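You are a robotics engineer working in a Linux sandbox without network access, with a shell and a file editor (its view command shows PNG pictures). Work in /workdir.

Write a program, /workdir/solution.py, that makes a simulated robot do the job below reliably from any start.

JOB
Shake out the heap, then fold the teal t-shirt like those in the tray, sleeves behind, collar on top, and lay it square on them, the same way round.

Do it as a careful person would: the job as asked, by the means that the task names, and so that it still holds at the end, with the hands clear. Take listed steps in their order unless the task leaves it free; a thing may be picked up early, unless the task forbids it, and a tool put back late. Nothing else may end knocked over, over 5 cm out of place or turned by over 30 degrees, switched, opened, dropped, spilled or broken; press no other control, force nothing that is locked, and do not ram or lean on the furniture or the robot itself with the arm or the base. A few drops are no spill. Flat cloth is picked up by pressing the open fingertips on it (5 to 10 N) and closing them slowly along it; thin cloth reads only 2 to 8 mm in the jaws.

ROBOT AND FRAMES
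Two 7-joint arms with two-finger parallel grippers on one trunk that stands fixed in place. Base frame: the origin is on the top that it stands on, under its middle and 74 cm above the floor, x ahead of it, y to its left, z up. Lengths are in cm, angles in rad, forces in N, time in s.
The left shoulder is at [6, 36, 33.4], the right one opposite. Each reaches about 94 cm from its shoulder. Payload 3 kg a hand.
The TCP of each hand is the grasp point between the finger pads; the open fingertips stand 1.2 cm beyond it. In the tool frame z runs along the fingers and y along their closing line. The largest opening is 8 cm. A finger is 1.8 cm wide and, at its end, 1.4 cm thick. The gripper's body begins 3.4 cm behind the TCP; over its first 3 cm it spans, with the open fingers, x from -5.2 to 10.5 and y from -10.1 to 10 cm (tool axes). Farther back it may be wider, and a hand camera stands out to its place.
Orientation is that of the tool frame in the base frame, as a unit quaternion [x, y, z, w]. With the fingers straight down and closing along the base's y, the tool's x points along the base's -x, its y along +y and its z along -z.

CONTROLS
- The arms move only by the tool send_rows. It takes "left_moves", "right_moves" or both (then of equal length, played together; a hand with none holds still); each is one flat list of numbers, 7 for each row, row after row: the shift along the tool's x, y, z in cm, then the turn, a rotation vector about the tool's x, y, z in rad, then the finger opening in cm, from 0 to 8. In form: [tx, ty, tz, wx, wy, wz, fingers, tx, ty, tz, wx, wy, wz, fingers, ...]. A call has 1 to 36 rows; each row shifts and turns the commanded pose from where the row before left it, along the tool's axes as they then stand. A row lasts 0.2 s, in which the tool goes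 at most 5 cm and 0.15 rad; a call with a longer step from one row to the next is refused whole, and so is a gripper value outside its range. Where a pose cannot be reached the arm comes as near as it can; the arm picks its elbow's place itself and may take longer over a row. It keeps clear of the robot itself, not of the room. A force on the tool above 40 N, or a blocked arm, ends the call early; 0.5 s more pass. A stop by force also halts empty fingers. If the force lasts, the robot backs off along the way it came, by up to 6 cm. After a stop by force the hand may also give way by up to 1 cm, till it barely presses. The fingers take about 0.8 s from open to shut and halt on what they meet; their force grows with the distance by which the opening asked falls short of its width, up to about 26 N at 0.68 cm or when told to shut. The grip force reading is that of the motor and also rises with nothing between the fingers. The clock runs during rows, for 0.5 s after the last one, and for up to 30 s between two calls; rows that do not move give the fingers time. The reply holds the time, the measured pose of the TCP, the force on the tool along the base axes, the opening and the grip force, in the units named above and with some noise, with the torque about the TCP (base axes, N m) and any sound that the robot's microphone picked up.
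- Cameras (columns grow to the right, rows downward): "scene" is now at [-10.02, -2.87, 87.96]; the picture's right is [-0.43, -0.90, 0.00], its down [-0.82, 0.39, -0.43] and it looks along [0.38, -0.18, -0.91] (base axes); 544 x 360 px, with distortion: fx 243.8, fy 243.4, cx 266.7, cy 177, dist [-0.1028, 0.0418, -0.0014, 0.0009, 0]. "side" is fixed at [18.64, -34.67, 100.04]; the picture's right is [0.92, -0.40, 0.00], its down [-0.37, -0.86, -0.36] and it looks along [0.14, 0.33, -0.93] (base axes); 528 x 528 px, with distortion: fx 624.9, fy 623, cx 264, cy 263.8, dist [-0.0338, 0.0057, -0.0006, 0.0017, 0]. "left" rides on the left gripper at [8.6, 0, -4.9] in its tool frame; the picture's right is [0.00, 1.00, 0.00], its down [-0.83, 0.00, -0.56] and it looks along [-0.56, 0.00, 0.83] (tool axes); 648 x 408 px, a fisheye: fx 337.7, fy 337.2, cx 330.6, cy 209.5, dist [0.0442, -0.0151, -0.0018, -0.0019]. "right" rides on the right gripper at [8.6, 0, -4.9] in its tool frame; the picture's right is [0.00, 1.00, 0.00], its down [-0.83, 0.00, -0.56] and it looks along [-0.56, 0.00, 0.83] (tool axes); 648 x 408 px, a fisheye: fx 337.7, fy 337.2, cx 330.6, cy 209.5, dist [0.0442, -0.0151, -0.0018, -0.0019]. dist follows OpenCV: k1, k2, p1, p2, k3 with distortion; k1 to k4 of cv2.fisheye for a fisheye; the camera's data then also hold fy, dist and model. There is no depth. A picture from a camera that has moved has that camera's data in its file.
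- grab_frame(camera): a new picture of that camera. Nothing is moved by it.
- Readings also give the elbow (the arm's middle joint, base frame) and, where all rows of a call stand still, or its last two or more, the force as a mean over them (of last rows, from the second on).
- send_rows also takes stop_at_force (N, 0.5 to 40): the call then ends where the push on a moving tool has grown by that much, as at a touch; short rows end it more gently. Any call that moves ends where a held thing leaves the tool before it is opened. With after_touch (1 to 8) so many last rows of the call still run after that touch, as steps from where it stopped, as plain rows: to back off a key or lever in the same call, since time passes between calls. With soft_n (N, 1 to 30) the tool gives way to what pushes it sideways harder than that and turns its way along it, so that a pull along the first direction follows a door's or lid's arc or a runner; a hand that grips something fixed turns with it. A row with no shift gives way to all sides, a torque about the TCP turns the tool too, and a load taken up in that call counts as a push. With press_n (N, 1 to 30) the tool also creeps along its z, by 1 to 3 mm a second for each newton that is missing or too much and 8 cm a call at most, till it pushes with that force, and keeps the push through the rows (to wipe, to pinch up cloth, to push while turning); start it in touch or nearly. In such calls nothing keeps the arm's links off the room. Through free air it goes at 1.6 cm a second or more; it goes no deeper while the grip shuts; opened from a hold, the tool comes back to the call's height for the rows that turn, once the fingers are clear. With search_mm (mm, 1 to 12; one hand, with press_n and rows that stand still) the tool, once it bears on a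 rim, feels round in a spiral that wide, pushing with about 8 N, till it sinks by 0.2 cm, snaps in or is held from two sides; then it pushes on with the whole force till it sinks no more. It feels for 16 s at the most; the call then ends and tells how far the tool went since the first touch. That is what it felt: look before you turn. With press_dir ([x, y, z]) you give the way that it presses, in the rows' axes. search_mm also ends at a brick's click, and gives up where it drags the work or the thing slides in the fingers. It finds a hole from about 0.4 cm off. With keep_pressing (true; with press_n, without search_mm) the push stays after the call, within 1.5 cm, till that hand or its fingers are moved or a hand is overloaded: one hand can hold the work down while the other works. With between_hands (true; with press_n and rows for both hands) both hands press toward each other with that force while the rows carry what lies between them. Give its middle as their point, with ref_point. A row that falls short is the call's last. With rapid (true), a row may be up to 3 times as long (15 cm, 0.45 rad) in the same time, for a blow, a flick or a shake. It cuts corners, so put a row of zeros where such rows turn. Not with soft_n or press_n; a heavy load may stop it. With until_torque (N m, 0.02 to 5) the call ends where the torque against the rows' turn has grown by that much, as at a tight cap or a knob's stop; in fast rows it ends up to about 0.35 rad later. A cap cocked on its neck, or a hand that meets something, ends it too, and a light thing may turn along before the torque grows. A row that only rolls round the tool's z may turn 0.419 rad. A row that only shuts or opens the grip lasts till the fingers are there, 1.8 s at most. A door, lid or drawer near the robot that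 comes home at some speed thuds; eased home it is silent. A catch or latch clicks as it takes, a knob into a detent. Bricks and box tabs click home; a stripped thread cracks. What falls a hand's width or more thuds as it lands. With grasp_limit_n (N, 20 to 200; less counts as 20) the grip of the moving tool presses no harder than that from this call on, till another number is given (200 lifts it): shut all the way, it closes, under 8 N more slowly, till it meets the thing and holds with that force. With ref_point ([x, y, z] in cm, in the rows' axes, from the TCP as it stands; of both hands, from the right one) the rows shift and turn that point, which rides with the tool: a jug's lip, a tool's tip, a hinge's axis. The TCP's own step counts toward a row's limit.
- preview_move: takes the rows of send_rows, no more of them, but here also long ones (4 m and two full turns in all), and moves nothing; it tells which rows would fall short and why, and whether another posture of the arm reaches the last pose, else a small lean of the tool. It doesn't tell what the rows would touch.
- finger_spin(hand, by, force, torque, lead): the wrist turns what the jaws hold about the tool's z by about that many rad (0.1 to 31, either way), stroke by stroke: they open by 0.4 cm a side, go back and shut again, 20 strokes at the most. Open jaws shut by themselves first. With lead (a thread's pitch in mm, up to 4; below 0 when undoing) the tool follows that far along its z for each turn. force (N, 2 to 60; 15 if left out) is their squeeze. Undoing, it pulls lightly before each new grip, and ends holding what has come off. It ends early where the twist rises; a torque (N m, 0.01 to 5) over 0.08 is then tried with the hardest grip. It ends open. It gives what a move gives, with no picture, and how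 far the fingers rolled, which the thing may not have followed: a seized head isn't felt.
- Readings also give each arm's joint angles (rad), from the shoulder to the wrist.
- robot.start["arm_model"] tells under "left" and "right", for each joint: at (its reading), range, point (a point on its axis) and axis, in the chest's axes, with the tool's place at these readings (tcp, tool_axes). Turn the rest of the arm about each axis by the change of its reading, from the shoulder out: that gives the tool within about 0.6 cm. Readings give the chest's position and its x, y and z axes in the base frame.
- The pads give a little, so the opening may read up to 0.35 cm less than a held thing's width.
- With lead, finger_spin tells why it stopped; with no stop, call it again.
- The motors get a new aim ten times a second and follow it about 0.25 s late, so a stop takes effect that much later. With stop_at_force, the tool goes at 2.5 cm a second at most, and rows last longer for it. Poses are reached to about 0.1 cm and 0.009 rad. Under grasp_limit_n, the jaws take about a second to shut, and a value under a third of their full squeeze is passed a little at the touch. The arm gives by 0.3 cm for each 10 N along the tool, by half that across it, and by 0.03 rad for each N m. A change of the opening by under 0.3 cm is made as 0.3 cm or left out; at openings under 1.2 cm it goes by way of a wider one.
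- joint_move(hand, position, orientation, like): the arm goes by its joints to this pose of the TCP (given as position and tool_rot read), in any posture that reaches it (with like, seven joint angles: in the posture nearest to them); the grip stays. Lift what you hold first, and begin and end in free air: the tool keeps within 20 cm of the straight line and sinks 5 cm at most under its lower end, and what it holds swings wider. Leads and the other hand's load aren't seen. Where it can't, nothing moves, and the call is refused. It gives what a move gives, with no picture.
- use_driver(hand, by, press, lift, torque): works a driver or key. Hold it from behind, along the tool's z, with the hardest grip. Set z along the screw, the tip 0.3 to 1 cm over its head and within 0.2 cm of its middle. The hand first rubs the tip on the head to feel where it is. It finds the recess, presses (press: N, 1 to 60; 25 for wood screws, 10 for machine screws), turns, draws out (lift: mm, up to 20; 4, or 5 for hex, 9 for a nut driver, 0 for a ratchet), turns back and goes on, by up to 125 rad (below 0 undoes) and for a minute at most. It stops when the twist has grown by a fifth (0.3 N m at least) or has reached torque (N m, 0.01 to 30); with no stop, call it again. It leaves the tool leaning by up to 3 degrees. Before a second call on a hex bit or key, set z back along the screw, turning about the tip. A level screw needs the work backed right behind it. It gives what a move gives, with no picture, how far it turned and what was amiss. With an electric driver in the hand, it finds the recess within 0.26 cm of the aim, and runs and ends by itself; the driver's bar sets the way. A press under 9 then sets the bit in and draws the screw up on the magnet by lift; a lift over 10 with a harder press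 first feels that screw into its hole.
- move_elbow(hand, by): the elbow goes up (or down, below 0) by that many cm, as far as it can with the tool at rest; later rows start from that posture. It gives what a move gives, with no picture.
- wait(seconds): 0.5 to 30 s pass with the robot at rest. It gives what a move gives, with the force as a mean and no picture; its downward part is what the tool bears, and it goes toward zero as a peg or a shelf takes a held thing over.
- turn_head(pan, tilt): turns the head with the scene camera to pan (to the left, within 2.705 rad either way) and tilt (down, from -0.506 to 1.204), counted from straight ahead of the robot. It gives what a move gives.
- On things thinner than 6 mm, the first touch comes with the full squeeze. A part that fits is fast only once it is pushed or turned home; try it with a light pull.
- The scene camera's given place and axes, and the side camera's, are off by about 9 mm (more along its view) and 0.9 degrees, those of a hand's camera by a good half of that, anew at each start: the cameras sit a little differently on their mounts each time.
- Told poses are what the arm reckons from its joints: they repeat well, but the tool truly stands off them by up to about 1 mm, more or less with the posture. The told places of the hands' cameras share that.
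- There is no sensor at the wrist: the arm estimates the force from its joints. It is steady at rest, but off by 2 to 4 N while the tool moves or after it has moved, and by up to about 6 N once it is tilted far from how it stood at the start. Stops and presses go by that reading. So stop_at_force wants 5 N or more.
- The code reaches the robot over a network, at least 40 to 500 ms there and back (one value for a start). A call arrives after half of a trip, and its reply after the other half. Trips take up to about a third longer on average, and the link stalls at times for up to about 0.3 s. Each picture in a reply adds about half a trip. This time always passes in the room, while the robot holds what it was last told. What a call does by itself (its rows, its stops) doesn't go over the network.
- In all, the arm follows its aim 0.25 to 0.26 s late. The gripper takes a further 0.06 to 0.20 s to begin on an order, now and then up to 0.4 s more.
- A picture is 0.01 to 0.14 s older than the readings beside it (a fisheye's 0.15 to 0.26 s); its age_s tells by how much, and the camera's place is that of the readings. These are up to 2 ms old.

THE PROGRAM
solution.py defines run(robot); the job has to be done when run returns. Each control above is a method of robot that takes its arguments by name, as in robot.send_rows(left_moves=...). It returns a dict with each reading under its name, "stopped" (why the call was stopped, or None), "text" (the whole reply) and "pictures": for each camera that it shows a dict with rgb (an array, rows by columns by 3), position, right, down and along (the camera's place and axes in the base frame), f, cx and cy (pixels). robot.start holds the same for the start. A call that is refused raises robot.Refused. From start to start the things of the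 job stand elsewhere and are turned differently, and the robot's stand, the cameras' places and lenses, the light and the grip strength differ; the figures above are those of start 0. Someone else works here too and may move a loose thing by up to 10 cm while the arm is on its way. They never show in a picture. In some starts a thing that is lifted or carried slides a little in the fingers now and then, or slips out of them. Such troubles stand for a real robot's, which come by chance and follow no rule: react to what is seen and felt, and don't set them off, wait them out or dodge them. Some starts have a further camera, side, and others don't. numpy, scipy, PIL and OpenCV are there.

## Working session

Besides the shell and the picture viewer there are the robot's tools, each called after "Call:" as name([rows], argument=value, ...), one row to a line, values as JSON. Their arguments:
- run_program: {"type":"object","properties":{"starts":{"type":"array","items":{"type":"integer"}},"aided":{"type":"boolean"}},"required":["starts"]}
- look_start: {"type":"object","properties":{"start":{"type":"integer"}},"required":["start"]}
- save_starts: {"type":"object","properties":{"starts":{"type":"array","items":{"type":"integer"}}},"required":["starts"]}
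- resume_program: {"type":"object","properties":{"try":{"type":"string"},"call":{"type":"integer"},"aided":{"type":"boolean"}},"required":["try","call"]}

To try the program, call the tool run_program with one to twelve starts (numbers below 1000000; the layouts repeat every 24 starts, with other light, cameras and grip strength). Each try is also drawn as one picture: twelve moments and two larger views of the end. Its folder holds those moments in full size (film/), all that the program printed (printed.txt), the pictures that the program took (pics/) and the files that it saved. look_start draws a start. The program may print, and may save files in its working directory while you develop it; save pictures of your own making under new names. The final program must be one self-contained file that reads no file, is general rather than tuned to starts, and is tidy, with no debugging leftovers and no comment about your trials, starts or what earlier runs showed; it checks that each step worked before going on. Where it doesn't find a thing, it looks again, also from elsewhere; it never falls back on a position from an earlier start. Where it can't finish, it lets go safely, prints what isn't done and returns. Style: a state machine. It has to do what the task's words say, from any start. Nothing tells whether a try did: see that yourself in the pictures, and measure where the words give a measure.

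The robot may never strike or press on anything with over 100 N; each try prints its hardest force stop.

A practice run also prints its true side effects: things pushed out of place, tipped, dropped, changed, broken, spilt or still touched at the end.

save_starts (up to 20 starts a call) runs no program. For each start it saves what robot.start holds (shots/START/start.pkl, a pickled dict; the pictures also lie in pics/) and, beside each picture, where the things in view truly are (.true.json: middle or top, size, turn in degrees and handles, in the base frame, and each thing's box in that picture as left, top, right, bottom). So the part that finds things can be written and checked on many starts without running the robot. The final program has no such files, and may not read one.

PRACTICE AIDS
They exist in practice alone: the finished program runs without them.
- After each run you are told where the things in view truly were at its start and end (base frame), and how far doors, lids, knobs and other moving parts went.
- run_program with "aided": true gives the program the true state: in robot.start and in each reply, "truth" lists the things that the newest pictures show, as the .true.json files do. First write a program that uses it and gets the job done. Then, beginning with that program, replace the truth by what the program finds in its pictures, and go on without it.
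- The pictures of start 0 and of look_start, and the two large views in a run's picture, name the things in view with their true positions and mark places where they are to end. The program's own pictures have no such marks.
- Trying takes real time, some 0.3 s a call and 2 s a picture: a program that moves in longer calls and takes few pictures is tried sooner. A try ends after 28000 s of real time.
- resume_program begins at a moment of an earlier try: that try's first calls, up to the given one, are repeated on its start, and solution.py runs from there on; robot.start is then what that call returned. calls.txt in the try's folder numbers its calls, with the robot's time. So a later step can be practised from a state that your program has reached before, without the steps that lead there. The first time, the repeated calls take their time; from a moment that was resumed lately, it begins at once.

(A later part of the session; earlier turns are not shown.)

```bash
cd /workdir; cp solution.py old/final_060.py; wc -l solution.py; cat solution.py | sed -n 1,420p
```

```text
1129 solution.py
"""Shakes out a t-shirt, lays it back up, folds it like those in the tray and lays it on them.

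The states, in their usual order (see Job):
    survey, shake_out, hang, take_end, open_out, inspect, take_corners, lay_out, inspect, draw_flat, inspect,
    fold_left, fold_right, fold_hem, stack, check.
A state that fails leads to recover. Lengths are in cm and angles in rad, in the base frame.
"""
from collections import namedtuple

import numpy as np
import cv2
from scipy import ndimage
from scipy.optimize import least_squares
from scipy.spatial.transform import Rotation

# ---------------------------------------------------------------- the arms

SIDES = ("left", "right")
SIGN = {"left": 1.0, "right": -1.0}
OTHER = {"left": "right", "right": "left"}
SHOULDER = {s: np.array([6.0, 36.0 * SIGN[s], 33.4]) for s in SIDES}
UPPER_ARM, FOREARM, WRIST_OFFSET, HAND_LENGTH = 32.66, 39.28, 8.8, 20.7
UPPER_ARM_CRANK, FOREARM_CRANK = 0.255, 0.212      # angles between these links and their joints' axes
WRISTS_APART = 22.0                                # nearer than this, the arms swing their elbows out
LEANS = np.mgrid[-1.2:1.21:0.05, -1.2:1.21:0.05].reshape(2, -1).T
LEANS = LEANS[np.hypot(*LEANS.T) < 1.25]


class Setback(Exception):
    """A step did not work out."""


class Miss(Setback):
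    """A step did not get started: the shirt lies as it did."""


def unit(v):
    v = np.asarray(v, float)
    return v / np.maximum(np.linalg.norm(v, axis=-1, keepdims=True), 1e-9)


def heading(angle):
    return np.array([np.cos(angle), np.sin(angle)])


def angle_of(v):
    return float(np.arctan2(v[1], v[0]))


def wrap(angle, about=0.0, period=2 * np.pi):
    return about + (angle - about + period / 2) % period - period / 2


def finger_axis(lean):
    """Direction of the fingers for a lean (the angle they point forward and to the left)."""
    size = np.linalg.norm(lean, axis=-1, keepdims=True)
    return np.concatenate([unit(lean) * np.sin(size), -np.cos(size)], -1)


def tool_matrix(pose):
    """A pose is x, y, z, yaw, lean x, lean y; at yaw 0 the camera is behind the fingers and looks ahead."""
    upright = Rotation.from_euler("z", pose[3]) * Rotation.from_quat([0, 1, 0, 0])
    return (Rotation.from_rotvec([pose[5], -pose[4], 0]) * upright).as_matrix()


def middle_yaw(side, point):
    """The yaw at which the last joint is in the middle of its range."""
    return angle_of(np.asarray(point[:2]) - SHOULDER[side][:2]) - 0.79 * SIGN[side]


def elbow_up(side, point, leans):
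    """For each lean, the arm with its elbow straight up: its bearing, the distance from shoulder
    to wrist, and how steeply the upper arm rises and the forearm falls."""
    z = finger_axis(leans)
    d = point - HAND_LENGTH * z - SHOULDER[side]
    d = d - WRIST_OFFSET * unit(d - z * np.sum(d * z, -1, keepdims=True))
    span = np.linalg.norm(d, axis=-1)
    rise = np.arctan2(d[:, 2], np.hypot(d[:, 0], d[:, 1]))
    upper, fore = (np.arccos(np.clip((a ** 2 + span ** 2 - b ** 2) / (2 * a * span), -1, 1))
                   for a, b in ((UPPER_ARM, FOREARM), (FOREARM, UPPER_ARM)))
    return np.arctan2(d[:, 1], d[:, 0]), span, upper + rise, fore - rise


def posture(side, pose):
    """Joint angles near those that give this pose with the elbow straight up."""
    bearing, _, upper, fore = np.ravel(elbow_up(side, pose[:3], pose[None, 4:]))
    upper, fore = upper + UPPER_ARM_CRANK, fore + FOREARM_CRANK
    return [-SIGN[side] * bearing, np.pi / 2 - upper, 0.0, upper + fore, 0.0,
            np.pi / 2 - fore - pose[4:] @ heading(bearing), SIGN[side] * (pose[3] - bearing)]


def strain(side, point, leans):
    """How far (cm) each lean leaves the arm from an easy posture: in reach, the elbow away from the wall behind
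    and the wrist away from the other arm's base."""
    _, span, upper, _ = elbow_up(side, point, leans)
    wrist = point - HAND_LENGTH * finger_axis(leans)
    room = np.linalg.norm(wrist[:, :2] - SHOULDER[OTHER[side]][:2], axis=1)
    crowding = np.interp(wrist[:, 2], [23, 33], [20, 27.5]) - room
    return np.maximum([22.5 - span, span - 69.0, -UPPER_ARM * np.cos(upper) - 11.0, crowding], 0).sum(0)


def pose_strain(side, pose):
    return float(strain(side, pose[:3], pose[None, 4:6])[0])


def easy_poses(spots, level=False, lean=(0.0, 0.0)):
    """Poses for the hands at (point, yaw), leaning as wished as far as that is easy for the arms and keeps
    the wrists apart. With level, a hand leans only about its closing line, so its fingertips stay equally high."""
    options, costs = {}, {}
    for side, (point, yaw) in spots.items():
        leans = np.outer(np.arange(-0.8, 0.81, 0.05), heading(yaw)) if level else LEANS
        dip = np.maximum(np.abs(leans @ heading(yaw + np.pi / 2)), leans @ heading(yaw))
        leans = leans[dip < (point[2] + 2.2) / 12]          # the gripper's body stays off the table
        cost = np.sum((leans - lean) ** 2, 1) + 0.5 * strain(side, np.asarray(point, float), leans)
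        best = np.argsort(cost)[:200]
        options[side], costs[side] = leans[best], cost[best]
    picks = dict.fromkeys(spots, 0)
    if len(spots) == 2:
        apart = np.subtract(spots["left"][0], spots["right"][0])[:2]
        left, right = (-26.0 * finger_axis(options[s])[:, :2] @ unit(apart) for s in SIDES)
        crowding = np.maximum(WRISTS_APART - (np.linalg.norm(apart) + left[:, None] - right), 0)
        total = costs["left"][:, None] + costs["right"] + 0.03 * crowding
        picks = dict(zip(SIDES, np.unravel_index(np.argmin(total), total.shape)))
    return {s: np.array([*point, yaw, *options[s][picks[s]]]) for s, (point, yaw) in spots.items()}


def easy_pose(side, point, yaw):
    return easy_poses({side: (point, yaw)})[side]


class Arms:
    """Sends pose paths to the robot and keeps its newest readings."""

    def __init__(self, robot):
        self.robot = robot
        self.read = robot.start
        self.opening = {s: float(np.clip(robot.start[s + "_finger_gap"], 0, 8)) for s in SIDES}

    def gap(self, side):
        return self.read[side + "_finger_gap"]

    def pose(self, side):
        point = np.array(self.read[side + "_position"], float)
        turn = Rotation.from_quat(self.read[side + "_tool_rot"])
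        z = turn.as_matrix()[:, 2]
        lean = unit(z[:2]) * np.arccos(np.clip(-z[2], -1, 1))
        x = (Rotation.from_rotvec([lean[1], -lean[0], 0]).inv() * turn).as_matrix()[:, 0]
        return np.array([*point, wrap(angle_of(-x), middle_yaw(side, point)), *lean])

    def send(self, rows, **options):
        """Plays rows; tells whether all of them ran."""
        for first in range(0, len(next(iter(rows.values()))), 36):
            part = {s: np.asarray(r, float)[first:first + 36] for s, r in rows.items()}
            self.read = self.robot.send_rows(**{s + "_moves": r.ravel().tolist() for s, r in part.items()}, **options)
            self.opening.update({s: r[-1, 6] for s, r in part.items()})
            if self.read["stopped"] or "out of reach" in self.read["text"]:
                return False
        return True

    def track(self, paths, step, turn):
        """Poses at most a step apart that take the hands together from where they are through their paths."""
        chains = {s: np.vstack([self.pose(s), p]) for s, p in paths.items()}
        legs = np.stack([np.diff(c, axis=0) for c in chains.values()])
        swing = np.abs(legs[..., 3]) + np.linalg.norm(legs[..., 4:], axis=-1)
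        counts = np.maximum(np.linalg.norm(legs[..., :3], axis=-1) / step, swing / turn).max(0)
        counts = np.maximum(np.ceil(counts), 1).astype(int)
        return {s: np.vstack([c[0], *(np.linspace(a, b, n + 1)[1:] for a, b, n in zip(c, c[1:], counts))])
                for s, c in chains.items()}

    def rows(self, track, rest=0, opening=None):
        """The rows that play a track, and so many more that stand still."""
        rows = {}
        for side, poses in track.items():
            poses = [*poses, *[poses[-1]] * rest]
            frames = [tool_matrix(p) for p in poses]
            grip = self.opening[side] if opening is None else opening
            rows[side] = [[*(A.T @ (b[:3] - a[:3])), *Rotation.from_matrix(A.T @ B).as_rotvec(), grip]
                          for a, b, A, B in zip(poses, poses[1:], frames, frames[1:])]
        return rows

    def move(self, paths, step=4.8, rest=0, opening=None, rapid=False):
        """Tells whether the hands got through their paths; where an arm cannot keep up, they go on in small steps."""
        track = self.track(paths, step, 0.14)
        if self.send(self.rows(track, rest, opening), rapid=rapid):
            return True
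        stopped = self.read["stopped"] or ""
        if rapid or "blocked" not in stopped or "outside" in stopped:
            return False
        passed = np.argmin(sum(np.linalg.norm(t[:-1, :3] - self.pose(s)[:3], axis=1) for s, t in track.items()))
        return self.send(self.rows(self.track({s: t[passed + 1:] for s, t in track.items()}, 0.8, 0.03), rest, opening))

    def swing(self, side, pose):
        """Takes one arm by its joints to a pose in free air; tells whether there was a way."""
        if np.abs((self.pose(side) - pose) / [0.4, 0.4, 0.4, 0.03, 0.03, 0.03]).max() < 1:
            return True
        try:
            self.read = self.robot.joint_move(hand=side, position=pose[:3].tolist(), like=posture(side, pose),
                                              orientation=Rotation.from_matrix(tool_matrix(pose)).as_quat().tolist())
        except self.robot.Refused:
            return False
        if self.read["stopped"]:
            raise Setback(self.read["stopped"])
        return True

    def can_move(self, paths):
        """Asks the preview, which takes the other arm as standing still even where both move."""
        rows = self.rows(self.track(paths, 20.0, 0.6))
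        text = self.robot.preview_move(**{s + "_moves": np.ravel(r).tolist() for s, r in rows.items()})["text"]
        return "every row is in reach" in text or (len(paths) == 2 and "meet the other arm" in text)

    def fingers(self, sides, openings, **options):
        """One row for each opening; a slight roll keeps the rows at their usual length."""
        rows = [[0, 0, 0, 0, 0, 0.002 * (-1) ** i, g] for i, g in enumerate(openings)]
        return self.send({s: rows for s in sides}, **options)

    def raise_elbows(self):
        """Brings back up an elbow that has swung out to the side."""
        for side in SIDES:
            pose = self.pose(side)
            wrist = pose[:3] - HAND_LENGTH * finger_axis(pose[4:])
            across = heading(angle_of(wrist - SHOULDER[side]) + np.pi / 2)
            off = (np.array(self.read[side + "_elbow"]) - SHOULDER[side])[:2] @ across
            if abs(off) > 6.0:
                self.read = self.robot.move_elbow(hand=side, by=15.0)


# ---------------------------------------------------------------- seeing

CAMERA_AT = np.array([8.6, 0.0, -4.9])
CLEAR_ROWS = 0.70            # share of a hand picture that lies above the fingers
CLEAR_MIDDLE = 0.435         # angle between the fingers and the middle of that share
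MAP_LOW, MAP_HIGH, MAP_SCALE = np.array([4.0, -56.0]), np.array([78.0, 72.0]), 5.0


def project(picture, points, mount=np.zeros(6)):
    """Pixels of base-frame points in a hand picture; mount is the camera's shift and turn on its bracket."""
    axes = np.array([picture["right"], picture["down"], picture["along"]])
    d = ((points - np.asarray(picture["position"])) @ axes.T - mount[:3]) @ Rotation.from_rotvec(mount[3:]).as_matrix()
    radius = np.maximum(np.hypot(d[..., 0], d[..., 1]), 1e-9)
    angle = np.arctan2(radius, d[..., 2])
    scale = angle * np.polyval([*picture["dist"][::-1], 1.0], np.minimum(angle, 1.3) ** 2) / radius
    return np.stack([picture["cx"] + picture["f"] * d[..., 0] * scale,
                     picture["cy"] + picture["fy"] * d[..., 1] * scale], -1)


def to_map(points):
    return (np.asarray(points) - MAP_LOW) * MAP_SCALE


def from_map(cells):
    return np.asarray(cells) / MAP_SCALE + MAP_LOW


def local_frame(origin, angle):
    """Functions between base points and (to the left, ahead) coordinates of a pose on the table."""
    axes = np.array([heading(angle + np.pi / 2), heading(angle)])
    return lambda uv: np.asarray(uv) @ axes + origin, lambda xy: (np.asarray(xy) - origin) @ axes.T


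def dense(corners, spacing=0.5):
    """Evenly spaced points along a chain of corners."""
    corners = np.asarray(corners, float)
    run = np.concatenate([[0], np.cumsum(np.linalg.norm(np.diff(corners, axis=0), axis=1))])
    at = np.arange(0, run[-1], spacing)
    return np.column_stack([np.interp(at, run, c) for c in corners.T])


class Patch:
    """One teal region of a top view."""

    def __init__(self, teal, white, unseen):
        self.mask = ndimage.binary_fill_holes(teal)
        self.points = from_map(np.argwhere(self.mask))
        self.area = len(self.points) / MAP_SCALE ** 2
        self.middle = self.points.mean(0)
        self.cut = bool((ndimage.binary_dilation(self.mask, iterations=2) & unseen).any())
        self.motif = from_map(np.argwhere(self.mask & ~teal & white))
        self.motif_area = len(self.motif) / MAP_SCALE ** 2
        cells = self.mask.astype(np.uint8)
        self.depths = (cv2.distanceTransform(cells, cv2.DIST_L2, 5)
                       - cv2.distanceTransform(1 - cells, cv2.DIST_L2, 5)) / MAP_SCALE
        ring = max(cv2.findContours(cells, cv2.RETR_EXTERNAL, cv2.CHAIN_APPROX_NONE)[0], key=len)[:, 0, ::-1]
        ring = ndimage.gaussian_filter1d(from_map(ring), 1.2, axis=0, mode="wrap")
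        self.outline = dense(np.vstack([ring, ring[:1]]), 0.25)

    def depth(self, points):
        """How far inside the outline the points lie; below zero outside."""
        return ndimage.map_coordinates(self.depths, to_map(np.atleast_2d(points)).T, order=1, mode="nearest")

    def corners(self):
        """Corners that stick out, as (point, direction inward, sharpness in rad), the sharp and outlying ones first."""
        ring = self.outline
        sharp = np.zeros(len(ring))
        for n in (6, 14):
            back, ahead = unit(np.roll(ring, n, 0) - ring), unit(np.roll(ring, -n, 0) - ring)
            bulges = self.depth((np.roll(ring, n, 0) + np.roll(ring, -n, 0)) / 2) > 0
            sharp += np.where(bulges, np.pi - np.arccos(np.clip(np.sum(back * ahead, 1), -1, 1)), 0) / 2
        sharpest = ndimage.maximum_filter1d(sharp, 21, mode="wrap")
        peaks = np.flatnonzero((sharp == sharpest) & (sharp >= min(0.6, sharp.max())))
        merit = sharp[peaks] + 0.1 * np.linalg.norm(ring[peaks] - self.middle, axis=1)
        return [(ring[i], unit(back[i] + ahead[i]), sharp[i]) for i in peaks[np.argsort(-merit)]]

    def fit(self, shape, origin, angle):
        """Lays a chain of points on the outline, from a first guess: origin, angle and the mean misfit."""
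        def misfit(p):
            return self.depth(local_frame(p[:2], p[2])[0](shape))
        p = least_squares(misfit, [*origin, angle], loss="soft_l1", f_scale=0.5, x_scale=[1, 1, 0.05], max_nfev=15).x
        return p[:2], p[2], float(np.abs(misfit(p)).mean())


class TopView:
    """A hand picture redrawn as seen from straight above a level plane."""

    def __init__(self, picture, height, mount):
        self.picture, self.height, self.mount = picture, height, mount
        size = ((MAP_HIGH - MAP_LOW) * MAP_SCALE).astype(int)
        ground = from_map(np.moveaxis(np.indices(size), 0, -1))
        pixels = project(picture, np.dstack([ground, np.full(size, height)]), mount).astype(np.float32)
        rows, columns = picture["rgb"].shape[:2]
        unseen = (pixels < 1).any(-1) | (pixels[..., 0] > columns - 2) | (pixels[..., 1] > CLEAR_ROWS * rows)
        rgb = cv2.remap(picture["rgb"], pixels[..., 0], pixels[..., 1], cv2.INTER_LINEAR).astype(np.float32)
        rgb = cv2.GaussianBlur(rgb, (0, 0), 0.9) + 1.0
        seen = rgb[~unseen][::7]
        spread = np.ptp(seen, axis=1) / seen.mean(1)
        grey = np.median(seen[spread <= max(0.25, np.quantile(spread, 0.2))], axis=0)
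        self.rgb = rgb = rgb / grey
        tint = ((rgb[..., 1] + rgb[..., 2]) / 2 - rgb[..., 0]) / rgb.sum(-1)
        teal = ndimage.binary_opening((tint > 0.075) & (rgb[..., 1] > 1.15 * rgb[..., 0]) & ~unseen, iterations=2)
        white = rgb[..., 0] > 1.5 * np.median(rgb[teal, 0]) if teal.any() else teal
        self.brown = ndimage.binary_opening((tint < -0.05) & ~unseen, iterations=1)
        self.unseen = unseen
        labels, count = ndimage.label(teal)
        areas = ndimage.sum_labels(teal, labels, np.arange(1, count + 1)) / MAP_SCALE ** 2
        self.patches = [Patch(labels == i + 1, white, unseen) for i in np.argsort(-areas)[:4] if areas[i] > 40]

    def table_end(self, lane):
        """How far ahead the table reaches along this line, as far as the view shows."""
        row, first = to_map([45.0, lane - 20]).astype(int)
        beyond = (self.brown | self.unseen)[row:, first:first + int(40 * MAP_SCALE)].mean(1) > 0.3
        return 45.0 + np.argmax(np.append(beyond, True)) / MAP_SCALE


def viewing_pose(side, target, height, yaw=0.0, slant=0.0):
    """A pose whose camera, at this height, looks at the target at this slant, or as near to it as is easy."""
    poses = []
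    for angle in slant + np.arange(0, 0.7, 0.04):
        pose = np.array([0, 0, 0, yaw, *(heading(yaw) * (angle - CLEAR_MIDDLE))])
        camera = [*(np.asarray(target[:2]) - heading(yaw) * height * np.tan(min(angle, 1.0))), height]
        pose[:3] = camera - tool_matrix(pose) @ CAMERA_AT
        poses.append(pose)
    return min(poses, key=lambda p: round(pose_strain(side, p), 1))


# ---------------------------------------------------------------- the shirt's shape

# Points of the flat shirt's outline: to the side of its middle line, and up from the hem.
HEM_CORNER, SLEEVE_TIP, NECK_PEAK, NECK_DIP = (15.5, 0.0), (23.8, 33.5), (5.1, 43.0), (0.0, 40.8)


def both_sides(half):
    points = dense(half, 1.0)
    return np.vstack([points, points * [-1, 1]])


HEM_SHAPE = both_sides([(0.5, 0), HEM_CORNER, (HEM_CORNER[0], 18.0)])
NECK_SHAPE = both_sides([(11.0, 40.4), NECK_PEAK, (3.0, 41.3), NECK_DIP])
RIGHT_HEM_SHAPE = HEM_SHAPE[HEM_SHAPE[:, 0] < 3]
HALF_FOLDED_SHAPE = np.vstack([RIGHT_HEM_SHAPE, NECK_SHAPE[NECK_SHAPE[:, 0] < 6]])


def find_hem(patch):
    """The best place for the hem and the sides above it: the hem's middle, the way to the collar, the misfit."""
    guesses = []
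    for angle in np.arange(0, 2 * np.pi, 0.1):
        to_base, to_local = local_frame(patch.middle, angle)
        u, v = to_local(patch.outline).T
        band = u[(v >= min(v.min() + 4, v.max())) & (v < v.min() + 16)]
        origin = to_base([(band.min() + band.max()) / 2, v.min() + 0.5])
        guesses.append((np.abs(patch.depth(local_frame(origin, angle)[0](HEM_SHAPE))).mean(), angle, origin))
    guesses.sort(key=lambda g: g[0])
    return min((patch.fit(HEM_SHAPE, origin, angle) for _, angle, origin in guesses[:4]), key=lambda f: f[2])


def find_neck(patch, origin, angle):
    """Refines where the neckline of a shirt with this hem lies: its dip and the misfit."""
    origin, angle, misfit = patch.fit(NECK_SHAPE, origin, angle)
    return local_frame(origin, angle)[0](NECK_DIP), misfit


def box_of(patch, angle):
    """The rectangle round a folded shirt that points about this way: middle, angle, width and length."""
    to_local = local_frame(patch.middle, angle)[1]
    uv = to_local(patch.outline)
    low, high = uv[:, 1].min(), uv[:, 1].max()
    flanks = [uv[(uv[:, 1] > low + 4) & (uv[:, 1] < high - 4) & (uv[:, 0] * s > 0)] for s in (1, -1)]
    if min(map(len, flanks)) < 10:
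        raise Setback("the shirt has no straight sides")
    lines = [np.polyfit(flank[:, 1], flank[:, 0], 1) for flank in flanks]
    slope, offset = np.mean(lines, 0)
    origin = local_frame(patch.middle, angle)[0]([offset, 0])
    to_base, to_local = local_frame(origin, angle + np.arctan(slope))
    low, high = np.quantile(to_local(patch.outline)[:, 1], [0.02, 0.98])
    return to_base([0, (low + high) / 2]), wrap(angle + np.arctan(slope)), lines[0][1] - lines[1][1], high - low


def print_axis(patch, about):
    """The way that the long axis of this patch's print points, within a quarter turn of about."""
    return wrap(angle_of(np.linalg.eigh(np.cov(patch.motif.T))[1][:, 1]), about, np.pi)


def sighting(view, patch):
    """The picture and the pixel at which it shows the middle of this patch's print."""
    return view.picture, project(view.picture, np.array([*patch.motif.mean(0), view.height]), view.mount)


def reprojection(sightings, point, mount):
    return np.ravel([project(picture, point, mount) - pixel for picture, pixel in sightings])


def calibrate(sightings, guess):
```

```bash
cd /workdir; sed -n 420,800p solution.py
```

```text
def calibrate(sightings, guess):
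    """The camera's shift and turn on its bracket, and the place of a mark, from its pixels in several pictures."""
    def misfit(p):
        return np.concatenate([reprojection(sightings, p[6:], p[:6]) / 0.6, p[:3] / [0.3, 0.3, 0.7], p[3:6] / 0.006,
                               (p[6:] - guess) / 2.0])
    p = least_squares(misfit, [0, 0, 0, 0, 0, 0, *guess], x_scale=[1, 1, 1, 0.02, 0.02, 0.02, 1, 1, 1]).x
    return p[:6], p[6:]


# ---------------------------------------------------------------- two hands

# Both hands facing each other across a point: half their span, the way that is ahead for them, their lean that way,
# how much higher than the point the left one is, and how far the held cloth juts out along the fingers.
Bar = namedtuple("Bar", "x y z half angle lean tilt jut", defaults=(0.0, 0.0, 0.0, 0.0))

PARKED = np.array([41.0, -76.0, 28.0, 0.2, 0.0, 0.0])
APART = {"left": np.array([46.0, 30.0, 28.0, -0.8, 0.0, 0.0]), "right": PARKED}


def clearance(poses):
    """How near the two arms come to each other, as seen from above."""
    left, right = (np.vstack([np.linspace(SHOULDER[s], poses[s][:3] - HAND_LENGTH * finger_axis(poses[s][4:]), 16),
                              poses[s][:3]])[:, :2] for s in SIDES)
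    return np.linalg.norm(left[:, None] - right, axis=-1).min()


def tightness(poses, swings):
    """By how much the arms pass nearer to each other in these swings than is safe or than they stand at the ends."""
    gaps = []
    for side, goal in swings:
        gaps += [clearance({**poses, side: pose}) for pose in np.linspace(poses[side], goal, 9)]
        poses = {**poses, side: goal}
    return max(round(min(26.0, gaps[0], gaps[-1]) - min(gaps) - 1.0), 0)


def raised(poses, rise):
    """These poses this much higher, and as much farther ahead as the arms need for that."""
    def added_strain(option):
        return round(sum(max(pose_strain(s, option[s]) - pose_strain(s, poses[s]), 0) for s in poses), 1)
    return min(({s: p + [ahead, 0, rise, 0, 0, 0] for s, p in poses.items()} for ahead in range(16)), key=added_strain)


def bar_poses(bar):
    """The hands' poses. A hand that has to lean more than wished stands back, so that the cloth stays in line."""
    middle, out = np.array(bar[:3]), np.array([*(bar.half * heading(bar.angle + np.pi / 2)), bar.tilt])
    lean = bar.lean * heading(bar.angle)
    spots = {s: (middle + SIGN[s] * out, bar.angle - SIGN[s] * np.pi / 2) for s in SIDES}
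    back = {s: bar.jut * np.append(pose[4:] - lean, 0) for s, pose in easy_poses(spots, lean=lean).items()}
    return easy_poses({s: (point - back[s], yaw) for s, (point, yaw) in spots.items()}, lean=lean)


def facing(left, right):
    """Pinch spots for two hands that face each other and close across the line between them."""
    angle = angle_of(left - right) - np.pi / 2
    return {"left": (left, wrap(angle) - np.pi / 2), "right": (right, wrap(angle) + np.pi / 2)}


def cramped(spots):
    """Grows as a hand has to work nearer to its own shoulder."""
    return -min(np.linalg.norm(spots[s][0] - SHOULDER[s][:2]) for s in SIDES)


def pairings(a, b):
    """The ways to share two points between the hands without crossing the arms, the roomiest first."""
    return sorted((facing(left, right) for left, right in ((a, b), (b, a)) if left[1] - right[1] > -8), key=cramped)


def pinch_poses(spots, height):
    """The hands' poses for pinching at these spots, or None where an arm cannot stand so."""
    poses = easy_poses({s: ([*point, height], yaw) for s, (point, yaw) in spots.items()}, level=True)
    if any(pose_strain(s, p) > 1.2 or abs(p[3] - middle_yaw(s, p)) > 2.7 for s, p in poses.items()):
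        return None
    return poses


# ---------------------------------------------------------------- the job

NEAREST = 21.0               # both hands can work side by side from this far ahead
VIEW_RANGE = np.array([[30.0, -22.0], [55.0, 12.0]])      # where the left camera can look straight down from high up
HELD_GAP = 0.1               # the jaws read at least this with cloth in them
MOST_HANGS, MOST_MISSES, TIME_LIMIT = 20, 9, 1800.0

# Looks at the pile: how far to its left the camera aims, and the camera's height, yaw and slant.
CALIBRATION_VIEWS = [(0, 24, -1.5, 0.8), (0, 24, 1.5, 0.8), (-20, 30, 0, 0), (-8, 58, 0, 0), (0, 38, 0, 0)]

# The hands' way over the pile with the hanging packet: ahead of the pile's middle, above its top, and their lean.
STACKING_TRACK = [(-16.5, 25.5, -0.3), (-15.8, 21.2, -0.3), (-11.2, 17.2, -0.3),
                  (-4.3, 10.5, -0.2), (2.1, 6.2, -0.3), (8.0, 4.2, -0.4)]


class Job:
    """Each state does one step, checks it and returns the next state."""

    def __init__(self, robot):
        self.robot = robot
        self.arms = Arms(robot)
        self.mount = np.zeros(6)
        self.pile_middle = self.pile_angle = self.pile_size = self.pile_print = self.print_angle = None
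        self.pile_top = 4.0
        self.lane = None                    # y of the line along which the shirt is laid out
        self.edge = NEAREST + 43.0          # x at which the table ends
        self.sight = self.shirt = None      # the newest view with the shirt in it, and its patch there
        self.axis = None                    # its hem's middle and the way to its collar
        self.handles = []                   # corners that it had best be hung from next
        self.grips = None                   # where the hands let go of it last
        self.front_up = False
        self.hangs = self.shakes = self.lays = self.pulls = self.misses = 0
        self.failed = self.trouble = None   # the last state that failed, and why

    @property
    def near(self):
        """The x at which the hem is to lie."""
        return np.clip(self.edge - 41.0, NEAREST, NEAREST + 2.5)

    @property
    def collar_hangs(self):
        """Whether the collar of the spread shirt hangs over the table's end, out of sight."""
        return self.axis[0][0] + NECK_PEAK[1] > self.edge + 3.5

    def beyond_pile(self, points):
        """How far these points lie outside the pile's outline."""
        uv = local_frame(self.pile_middle, self.pile_angle)[1](points)
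        return np.max(np.abs(uv) - np.array(self.pile_size) / 2, axis=-1)

    # ------------------------------------------------------------ moving

    def move(self, paths, **options):
        if not self.arms.move(paths, **options):
            raise Setback(self.arms.read["stopped"] or "a pose was out of reach")

    def reach(self, goal):
        """Swings the arms to these poses in the order that keeps them farthest apart; tells whether there was a way."""
        orders = [list(goal.items())]
        if len(goal) == 2:
            orders += [orders[0][::-1]] + [[(b, APART[b]), (a, goal[a]), (b, goal[b])] for a, b in (SIDES, SIDES[::-1])]
        orders.sort(key=lambda swings: tightness({s: self.arms.pose(s) for s in SIDES}, swings))
        return any(all(self.arms.swing(side, pose) for side, pose in swings) for swings in orders)

    def travel(self, goal):
        if not self.reach(goal):
            raise Miss("there is no way for the arms")

    def pinch(self, choices, opening, height=2.2, doubt=0.0):
        """Pinches the cloth at the first set of spots within reach, feeling down for it by up to doubt."""
        for spots in choices:
            low = pinch_poses(spots, height)
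            if low is None:
                continue
            descent = {s: [raised(low, rise)[s] for rise in (8.0, 3.0, 0.0)] for s in spots}
            if self.reach(raised(low, 12.0)) and self.arms.can_move(descent):
                break
        else:
            raise Miss("no place to pinch is within reach")
        self.move(descent, step=4.2, opening=opening)
        self.close_on_cloth(spots, opening, 7 + int(3 * doubt))
        self.arms.move({s: [self.arms.pose(s) + [0, 0, 1.2, 0, 0, 0]] for s in spots})
        if min(self.arms.gap(s) for s in spots) < HELD_GAP:
            raise Miss("the pinch caught no cloth")

    def close_on_cloth(self, sides, opening, rests):
        """Presses the open fingertips down and closes them slowly; after a stop by force, goes on from there."""
        for _ in range(4):
            steps = [opening] * rests + list(np.arange(opening, 0, -0.45)[1:]) if opening > 1.2 else []
            if self.arms.fingers(sides, steps + [0, 0, 0], press_n=5):
                return
            opening, rests = min(self.arms.gap(s) for s in sides), 2
        raise Miss("the pinch was stopped")

    def check_hold(self, sides):
        if min(self.arms.gap(s) for s in sides) < HELD_GAP:
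            raise Setback("the cloth has left the fingers")

    def lift(self, sides, rise):
        self.move({s: [p] for s, p in raised({s: self.arms.pose(s) for s in sides}, rise).items()})

    def release(self, sides, opening=3.5, onward=None):
        """Opens the hands and lifts them clear; given the way onward, the fingers tip the gripped end over that way."""
        self.arms.fingers(sides, [opening] * 4)
        if onward is not None:
            self.move({s: [self.arms.pose(s) + [*(1.1 * heading(onward)), 1.2, 0, 0, 0]] for s in sides})
        self.lift(sides, 11.0)

    def shake(self, sides):
        self.move({s: [self.arms.pose(s) - [0, 0, d, 0, 0, 0] for d in (9, 9, 0, 0)] * 2 for s in sides},
                  step=14.0, rapid=True, rest=1)
        self.check_hold(sides)

    def bar(self):
        """Where the two hands are."""
        left, right = (self.arms.pose(s) for s in SIDES)
        middle, out = (left + right) / 2, (left - right) / 2
        angle = wrap(angle_of(out) - np.pi / 2)
        return Bar(*middle[:3], np.hypot(*out[:2]), angle, middle[4:] @ heading(angle), out[2])

    def carry(self, stations, step=4.6, **options):
        """Takes both hands through these stations as if they held a bar."""
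        poses = []
        for start, end in zip([self.bar(), *stations], stations):
            way = Bar(*np.subtract(end, start))
            length = np.linalg.norm(way[:3]) + abs(way.angle) * Bar(*end).half + abs(way.half)
            count = int(max(length / step, abs(way.angle) / 0.12)) + 2
            poses += [bar_poses(Bar(*station)) for station in np.linspace(start, end, count)[1:]]
        self.move({s: [p[s] for p in poses] for s in SIDES}, **options)

    def let_go(self):
        """Sets down whatever the hands still hold, in the middle of the table, and lifts them clear."""
        arms = self.arms
        shut = [s for s in SIDES if arms.opening[s] < 1]
        holding = [s for s in shut if arms.gap(s) >= HELD_GAP and arms.pose(s)[2] > 6]
        try:
            for side in set(shut) - set(holding):
                arms.fingers([side], [4.0] * 4)
            for side in SIDES:
                pose = arms.pose(side)
                if side not in holding and pose[2] < 12:
                    pose[:2] += 4.0 * unit((pose - arms.pose(OTHER[side]))[:2])
                    arms.move({side: [raised({side: pose}, 11.0)[side]]}, 2.5)
            if len(holding) == 2:
                self.carry([Bar(x, self.lane, z, self.bar().half) for x, z in ((56, 40), (32, 5))])
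            elif holding:
                side, free = holding[0], OTHER[holding[0]]
                self.lift([side], max(40.0 - arms.pose(side)[2], 0))
                self.travel({free: APART[free]})
                self.move({side: [easy_pose(side, [44, self.lane + SIGN[side] * y, z], -SIGN[side] * np.pi / 2)
                                  for y, z in ((-12, 46), (14, 6))]})
        finally:
            if holding:
                self.release(holding, 4.0)

    # ------------------------------------------------------------ looking

    def view(self, side, plane):
        self.arms.read = self.robot.wait(seconds=0.5)
        reply = self.robot.grab_frame(camera=side)
        return TopView(reply["pictures"][side], plane, self.mount if side == "left" else np.zeros(6))

    def look(self, target, height, plane=0.4, yaw=0.0, slant=0.0):
        self.travel({"right": PARKED, "left": viewing_pose("left", target, height, yaw, slant)})
        return self.view("left", plane)

    def loose_patch(self, view, least=150):
        """The largest teal patch that is not just the pile."""
        for patch in view.patches:
            if patch.area > least and (np.linalg.norm(patch.middle - self.pile_middle) > 14 or patch.area > 640):
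                return patch
        return None

    def find_shirt(self, near, height=60.0):
        """Looks at the shirt from above; where it is missed or cut off, looks again from elsewhere."""
        places, patch = [(x, y) for y in VIEW_RANGE[:, 1] for x in VIEW_RANGE[:, 0]], None
        for _ in range(6):
            self.sight = self.look(near, height)
            patch = self.loose_patch(self.sight)
            if patch is not None:
                middle = np.clip((patch.points.min(0) + patch.points.max(0)) / 2, *VIEW_RANGE)
                if not patch.cut or np.linalg.norm(middle - near) < 1.5:
                    break
                near, height = middle, 62.0
            elif places:
                near = np.array(places.pop(0))
            else:
                break
        if patch is None:
            raise Setback("the shirt is not to be seen on the table")
        self.shirt = patch
        return patch

    def pile_patch(self, view):
        """The patch that looks like a folded shirt with its print on top."""
        piles = [p for p in view.patches if 250 < p.area < 560 and p.motif_area > 8 and not p.cut
                 and p.area > 0.9 * cv2.contourArea(cv2.convexHull(p.outline.astype(np.float32)))]
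        return max(piles, key=lambda p: p.middle[1], default=None)

    def measure_pile(self, patch):
        """Takes the pile's place and size from its patch, and the way from collar to fold from where its print lies."""
        angle = angle_of(patch.motif.mean(0) - patch.middle)
        for _ in range(3):
            self.pile_middle, angle, *self.pile_size = box_of(patch, angle)
        self.pile_angle, self.pile_print, self.print_angle = angle, patch.motif.mean(0), print_axis(patch, angle)

    def find_pile(self, near):
        """Looks at the pile from straight above, searching for it first if need be; returns that view."""
        tries = [(near, 38.0), (near, 58.0), ((52.0, 30.0), 58.0), ((34.0, 30.0), 58.0), ((44.0, 0.0), 58.0)]
        for _ in range(8):
            target, height = tries.pop(0)
            view = self.look(target, height, self.pile_top - 0.7)
            patch = self.pile_patch(view)
            if patch is not None and height < 40:
                self.measure_pile(patch)
                return view
            if patch is not None:
                tries.insert(0, (patch.middle, 38.0))
            if not tries:
                break
        raise Miss("the pile is not to be seen")

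    def follow_pile(self, picture):
        """Moves the pile's place along with its print, if this picture shows that elsewhere; tells whether it did."""
        patches = TopView(picture, self.pile_top, self.mount).patches
        marks = np.vstack([np.zeros((0, 2)), *(p.motif for p in patches)])
        marks = marks[np.linalg.norm(marks - self.pile_print, axis=1) < 15]
        if len(marks):
            marks = marks[np.linalg.norm(marks - np.median(marks, 0), axis=1) < 6]
        shift = marks.mean(0) - self.pile_print if len(marks) > 330 else np.zeros(2)
        if np.linalg.norm(shift) < 2.0:
            return False
        self.pile_middle, self.pile_print = self.pile_middle + shift, self.pile_print + shift
        return True

    def choose_lane(self):
        """Puts the lane a little to the right, where the wrists stay bent and the fingers have room beside the tray."""
        pinches = np.array([(NEAREST + 7.0, 22.0), (NEAREST + 31.0, 24.5), (NEAREST + 38.0, 23.5)])
        lanes = [y for y in np.arange(-8.0, -14.0, -0.5) if self.beyond_pile(pinches + [0, y]).min() > 10]
        self.lane = max(lanes, default=-14.0)

    # ------------------------------------------------------------ states

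    def survey(self):
        """Finds the pile, learns from its print how the hand camera sits, and finds the table's end and the heap."""
        self.find_pile(np.array([45.0, 36.0]))
        sightings = []
        for shift, height, yaw, slant in CALIBRATION_VIEWS:
            view = self.look(self.pile_middle + [0, shift], height, self.pile_top, yaw, slant)
            sightings += [sighting(view, patch) for patch in view.patches
                          if patch.motif_area > 8 and np.linalg.norm(patch.motif.mean(0) - self.pile_print) < 4.5]
        if len(sightings) < 3:
            raise Setback("the pile did not stay in view")
        self.mount, mark = calibrate(sightings, np.array([*self.pile_print, self.pile_top]))
        self.pile_top = mark[2]
        self.find_pile(self.pile_middle)
        self.choose_lane()
        self.edge = self.look(np.array([56.0, self.lane]), 50.0, 0.0).table_end(self.lane)
        self.find_shirt(np.array([34.0, self.lane - 12]), 55.0)
        return self.shake_out

    def shake_out(self):
        """Takes the shirt by one corner; after a miss, by another."""
        corners = [c for c in self.handles + self.shirt.corners()
                   if self.beyond_pile(c[0]) > 8 and c[0][0] < self.edge - 2]
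        self.handles, self.shakes = [], 0
        if not corners:
            return self.take_back
        corners = np.roll([c[:2] for c in corners[:5]], -self.misses, axis=0)
        self.pinch([{"left": (p + 2.0 * d, wrap(angle_of(d), middle_yaw("left", p), np.pi))} for p, d in corners], 4.5)
        return self.hang

    def take_back(self):
        """Takes the shirt where it lies on the pile."""
        over = self.shirt.points[self.beyond_pile(self.shirt.points) > 2]
        to_base, to_local = local_frame(self.pile_middle, self.pile_angle)
        room = np.array(self.pile_size) / 2 - 4
        offset = np.clip(to_local(over.mean(0)), -room, room) if len(over) > 100 else np.array([0, room[1]])
        self.travel({"right": PARKED})
        self.pinch([{"left": (to_base(offset * (1 - 0.5 * (self.misses % 3))), self.pile_angle - np.pi / 2)}],
                   4.5, self.pile_top + 3.2, 1.5)
        self.lift(["left"], 25.0)
        return self.hang

    def hang(self):
        """Shakes the shirt in one hand and draws it out over the table."""
        self.hangs, self.shakes, self.lays, self.grips = self.hangs + 1, self.shakes + 1, 0, None
        self.lift(["left"], 10.0)
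        self.move({"left": [easy_pose("left", [44, -18, 56], -np.pi / 2)]})
        self.arms.raise_elbows()
        self.shake(["left"])
        track = [(-27, 49), (-14, 39), (2, 25), (16, 10)]
        self.move({"left": [easy_pose("left", [44, y, z], -np.pi / 2) for y, z in track]})
        self.check_hold(["left"])
        return self.take_end

    def take_end(self):
        """Takes the end that hung lowest with the other hand. A shirt that has not fallen open to its full length
        is shaken once more; one that hangs doubled is taken by another corner."""
        hand = self.arms.pose("left")[:2]
        for attempt, distance in enumerate((34, 28, 34, 22)):
            self.travel({"right": viewing_pose("right", hand - [0, distance], 36.0, 1.2, 0.3)})
            patch = self.loose_patch(self.view("right", 0.8), 40)
            if patch is None:
                continue
            end = patch.outline[np.argmax(np.linalg.norm(patch.outline - hand, axis=1))]
            inward = unit(patch.points[np.linalg.norm(patch.points - end, axis=1) < 4].mean(0) - end)
```

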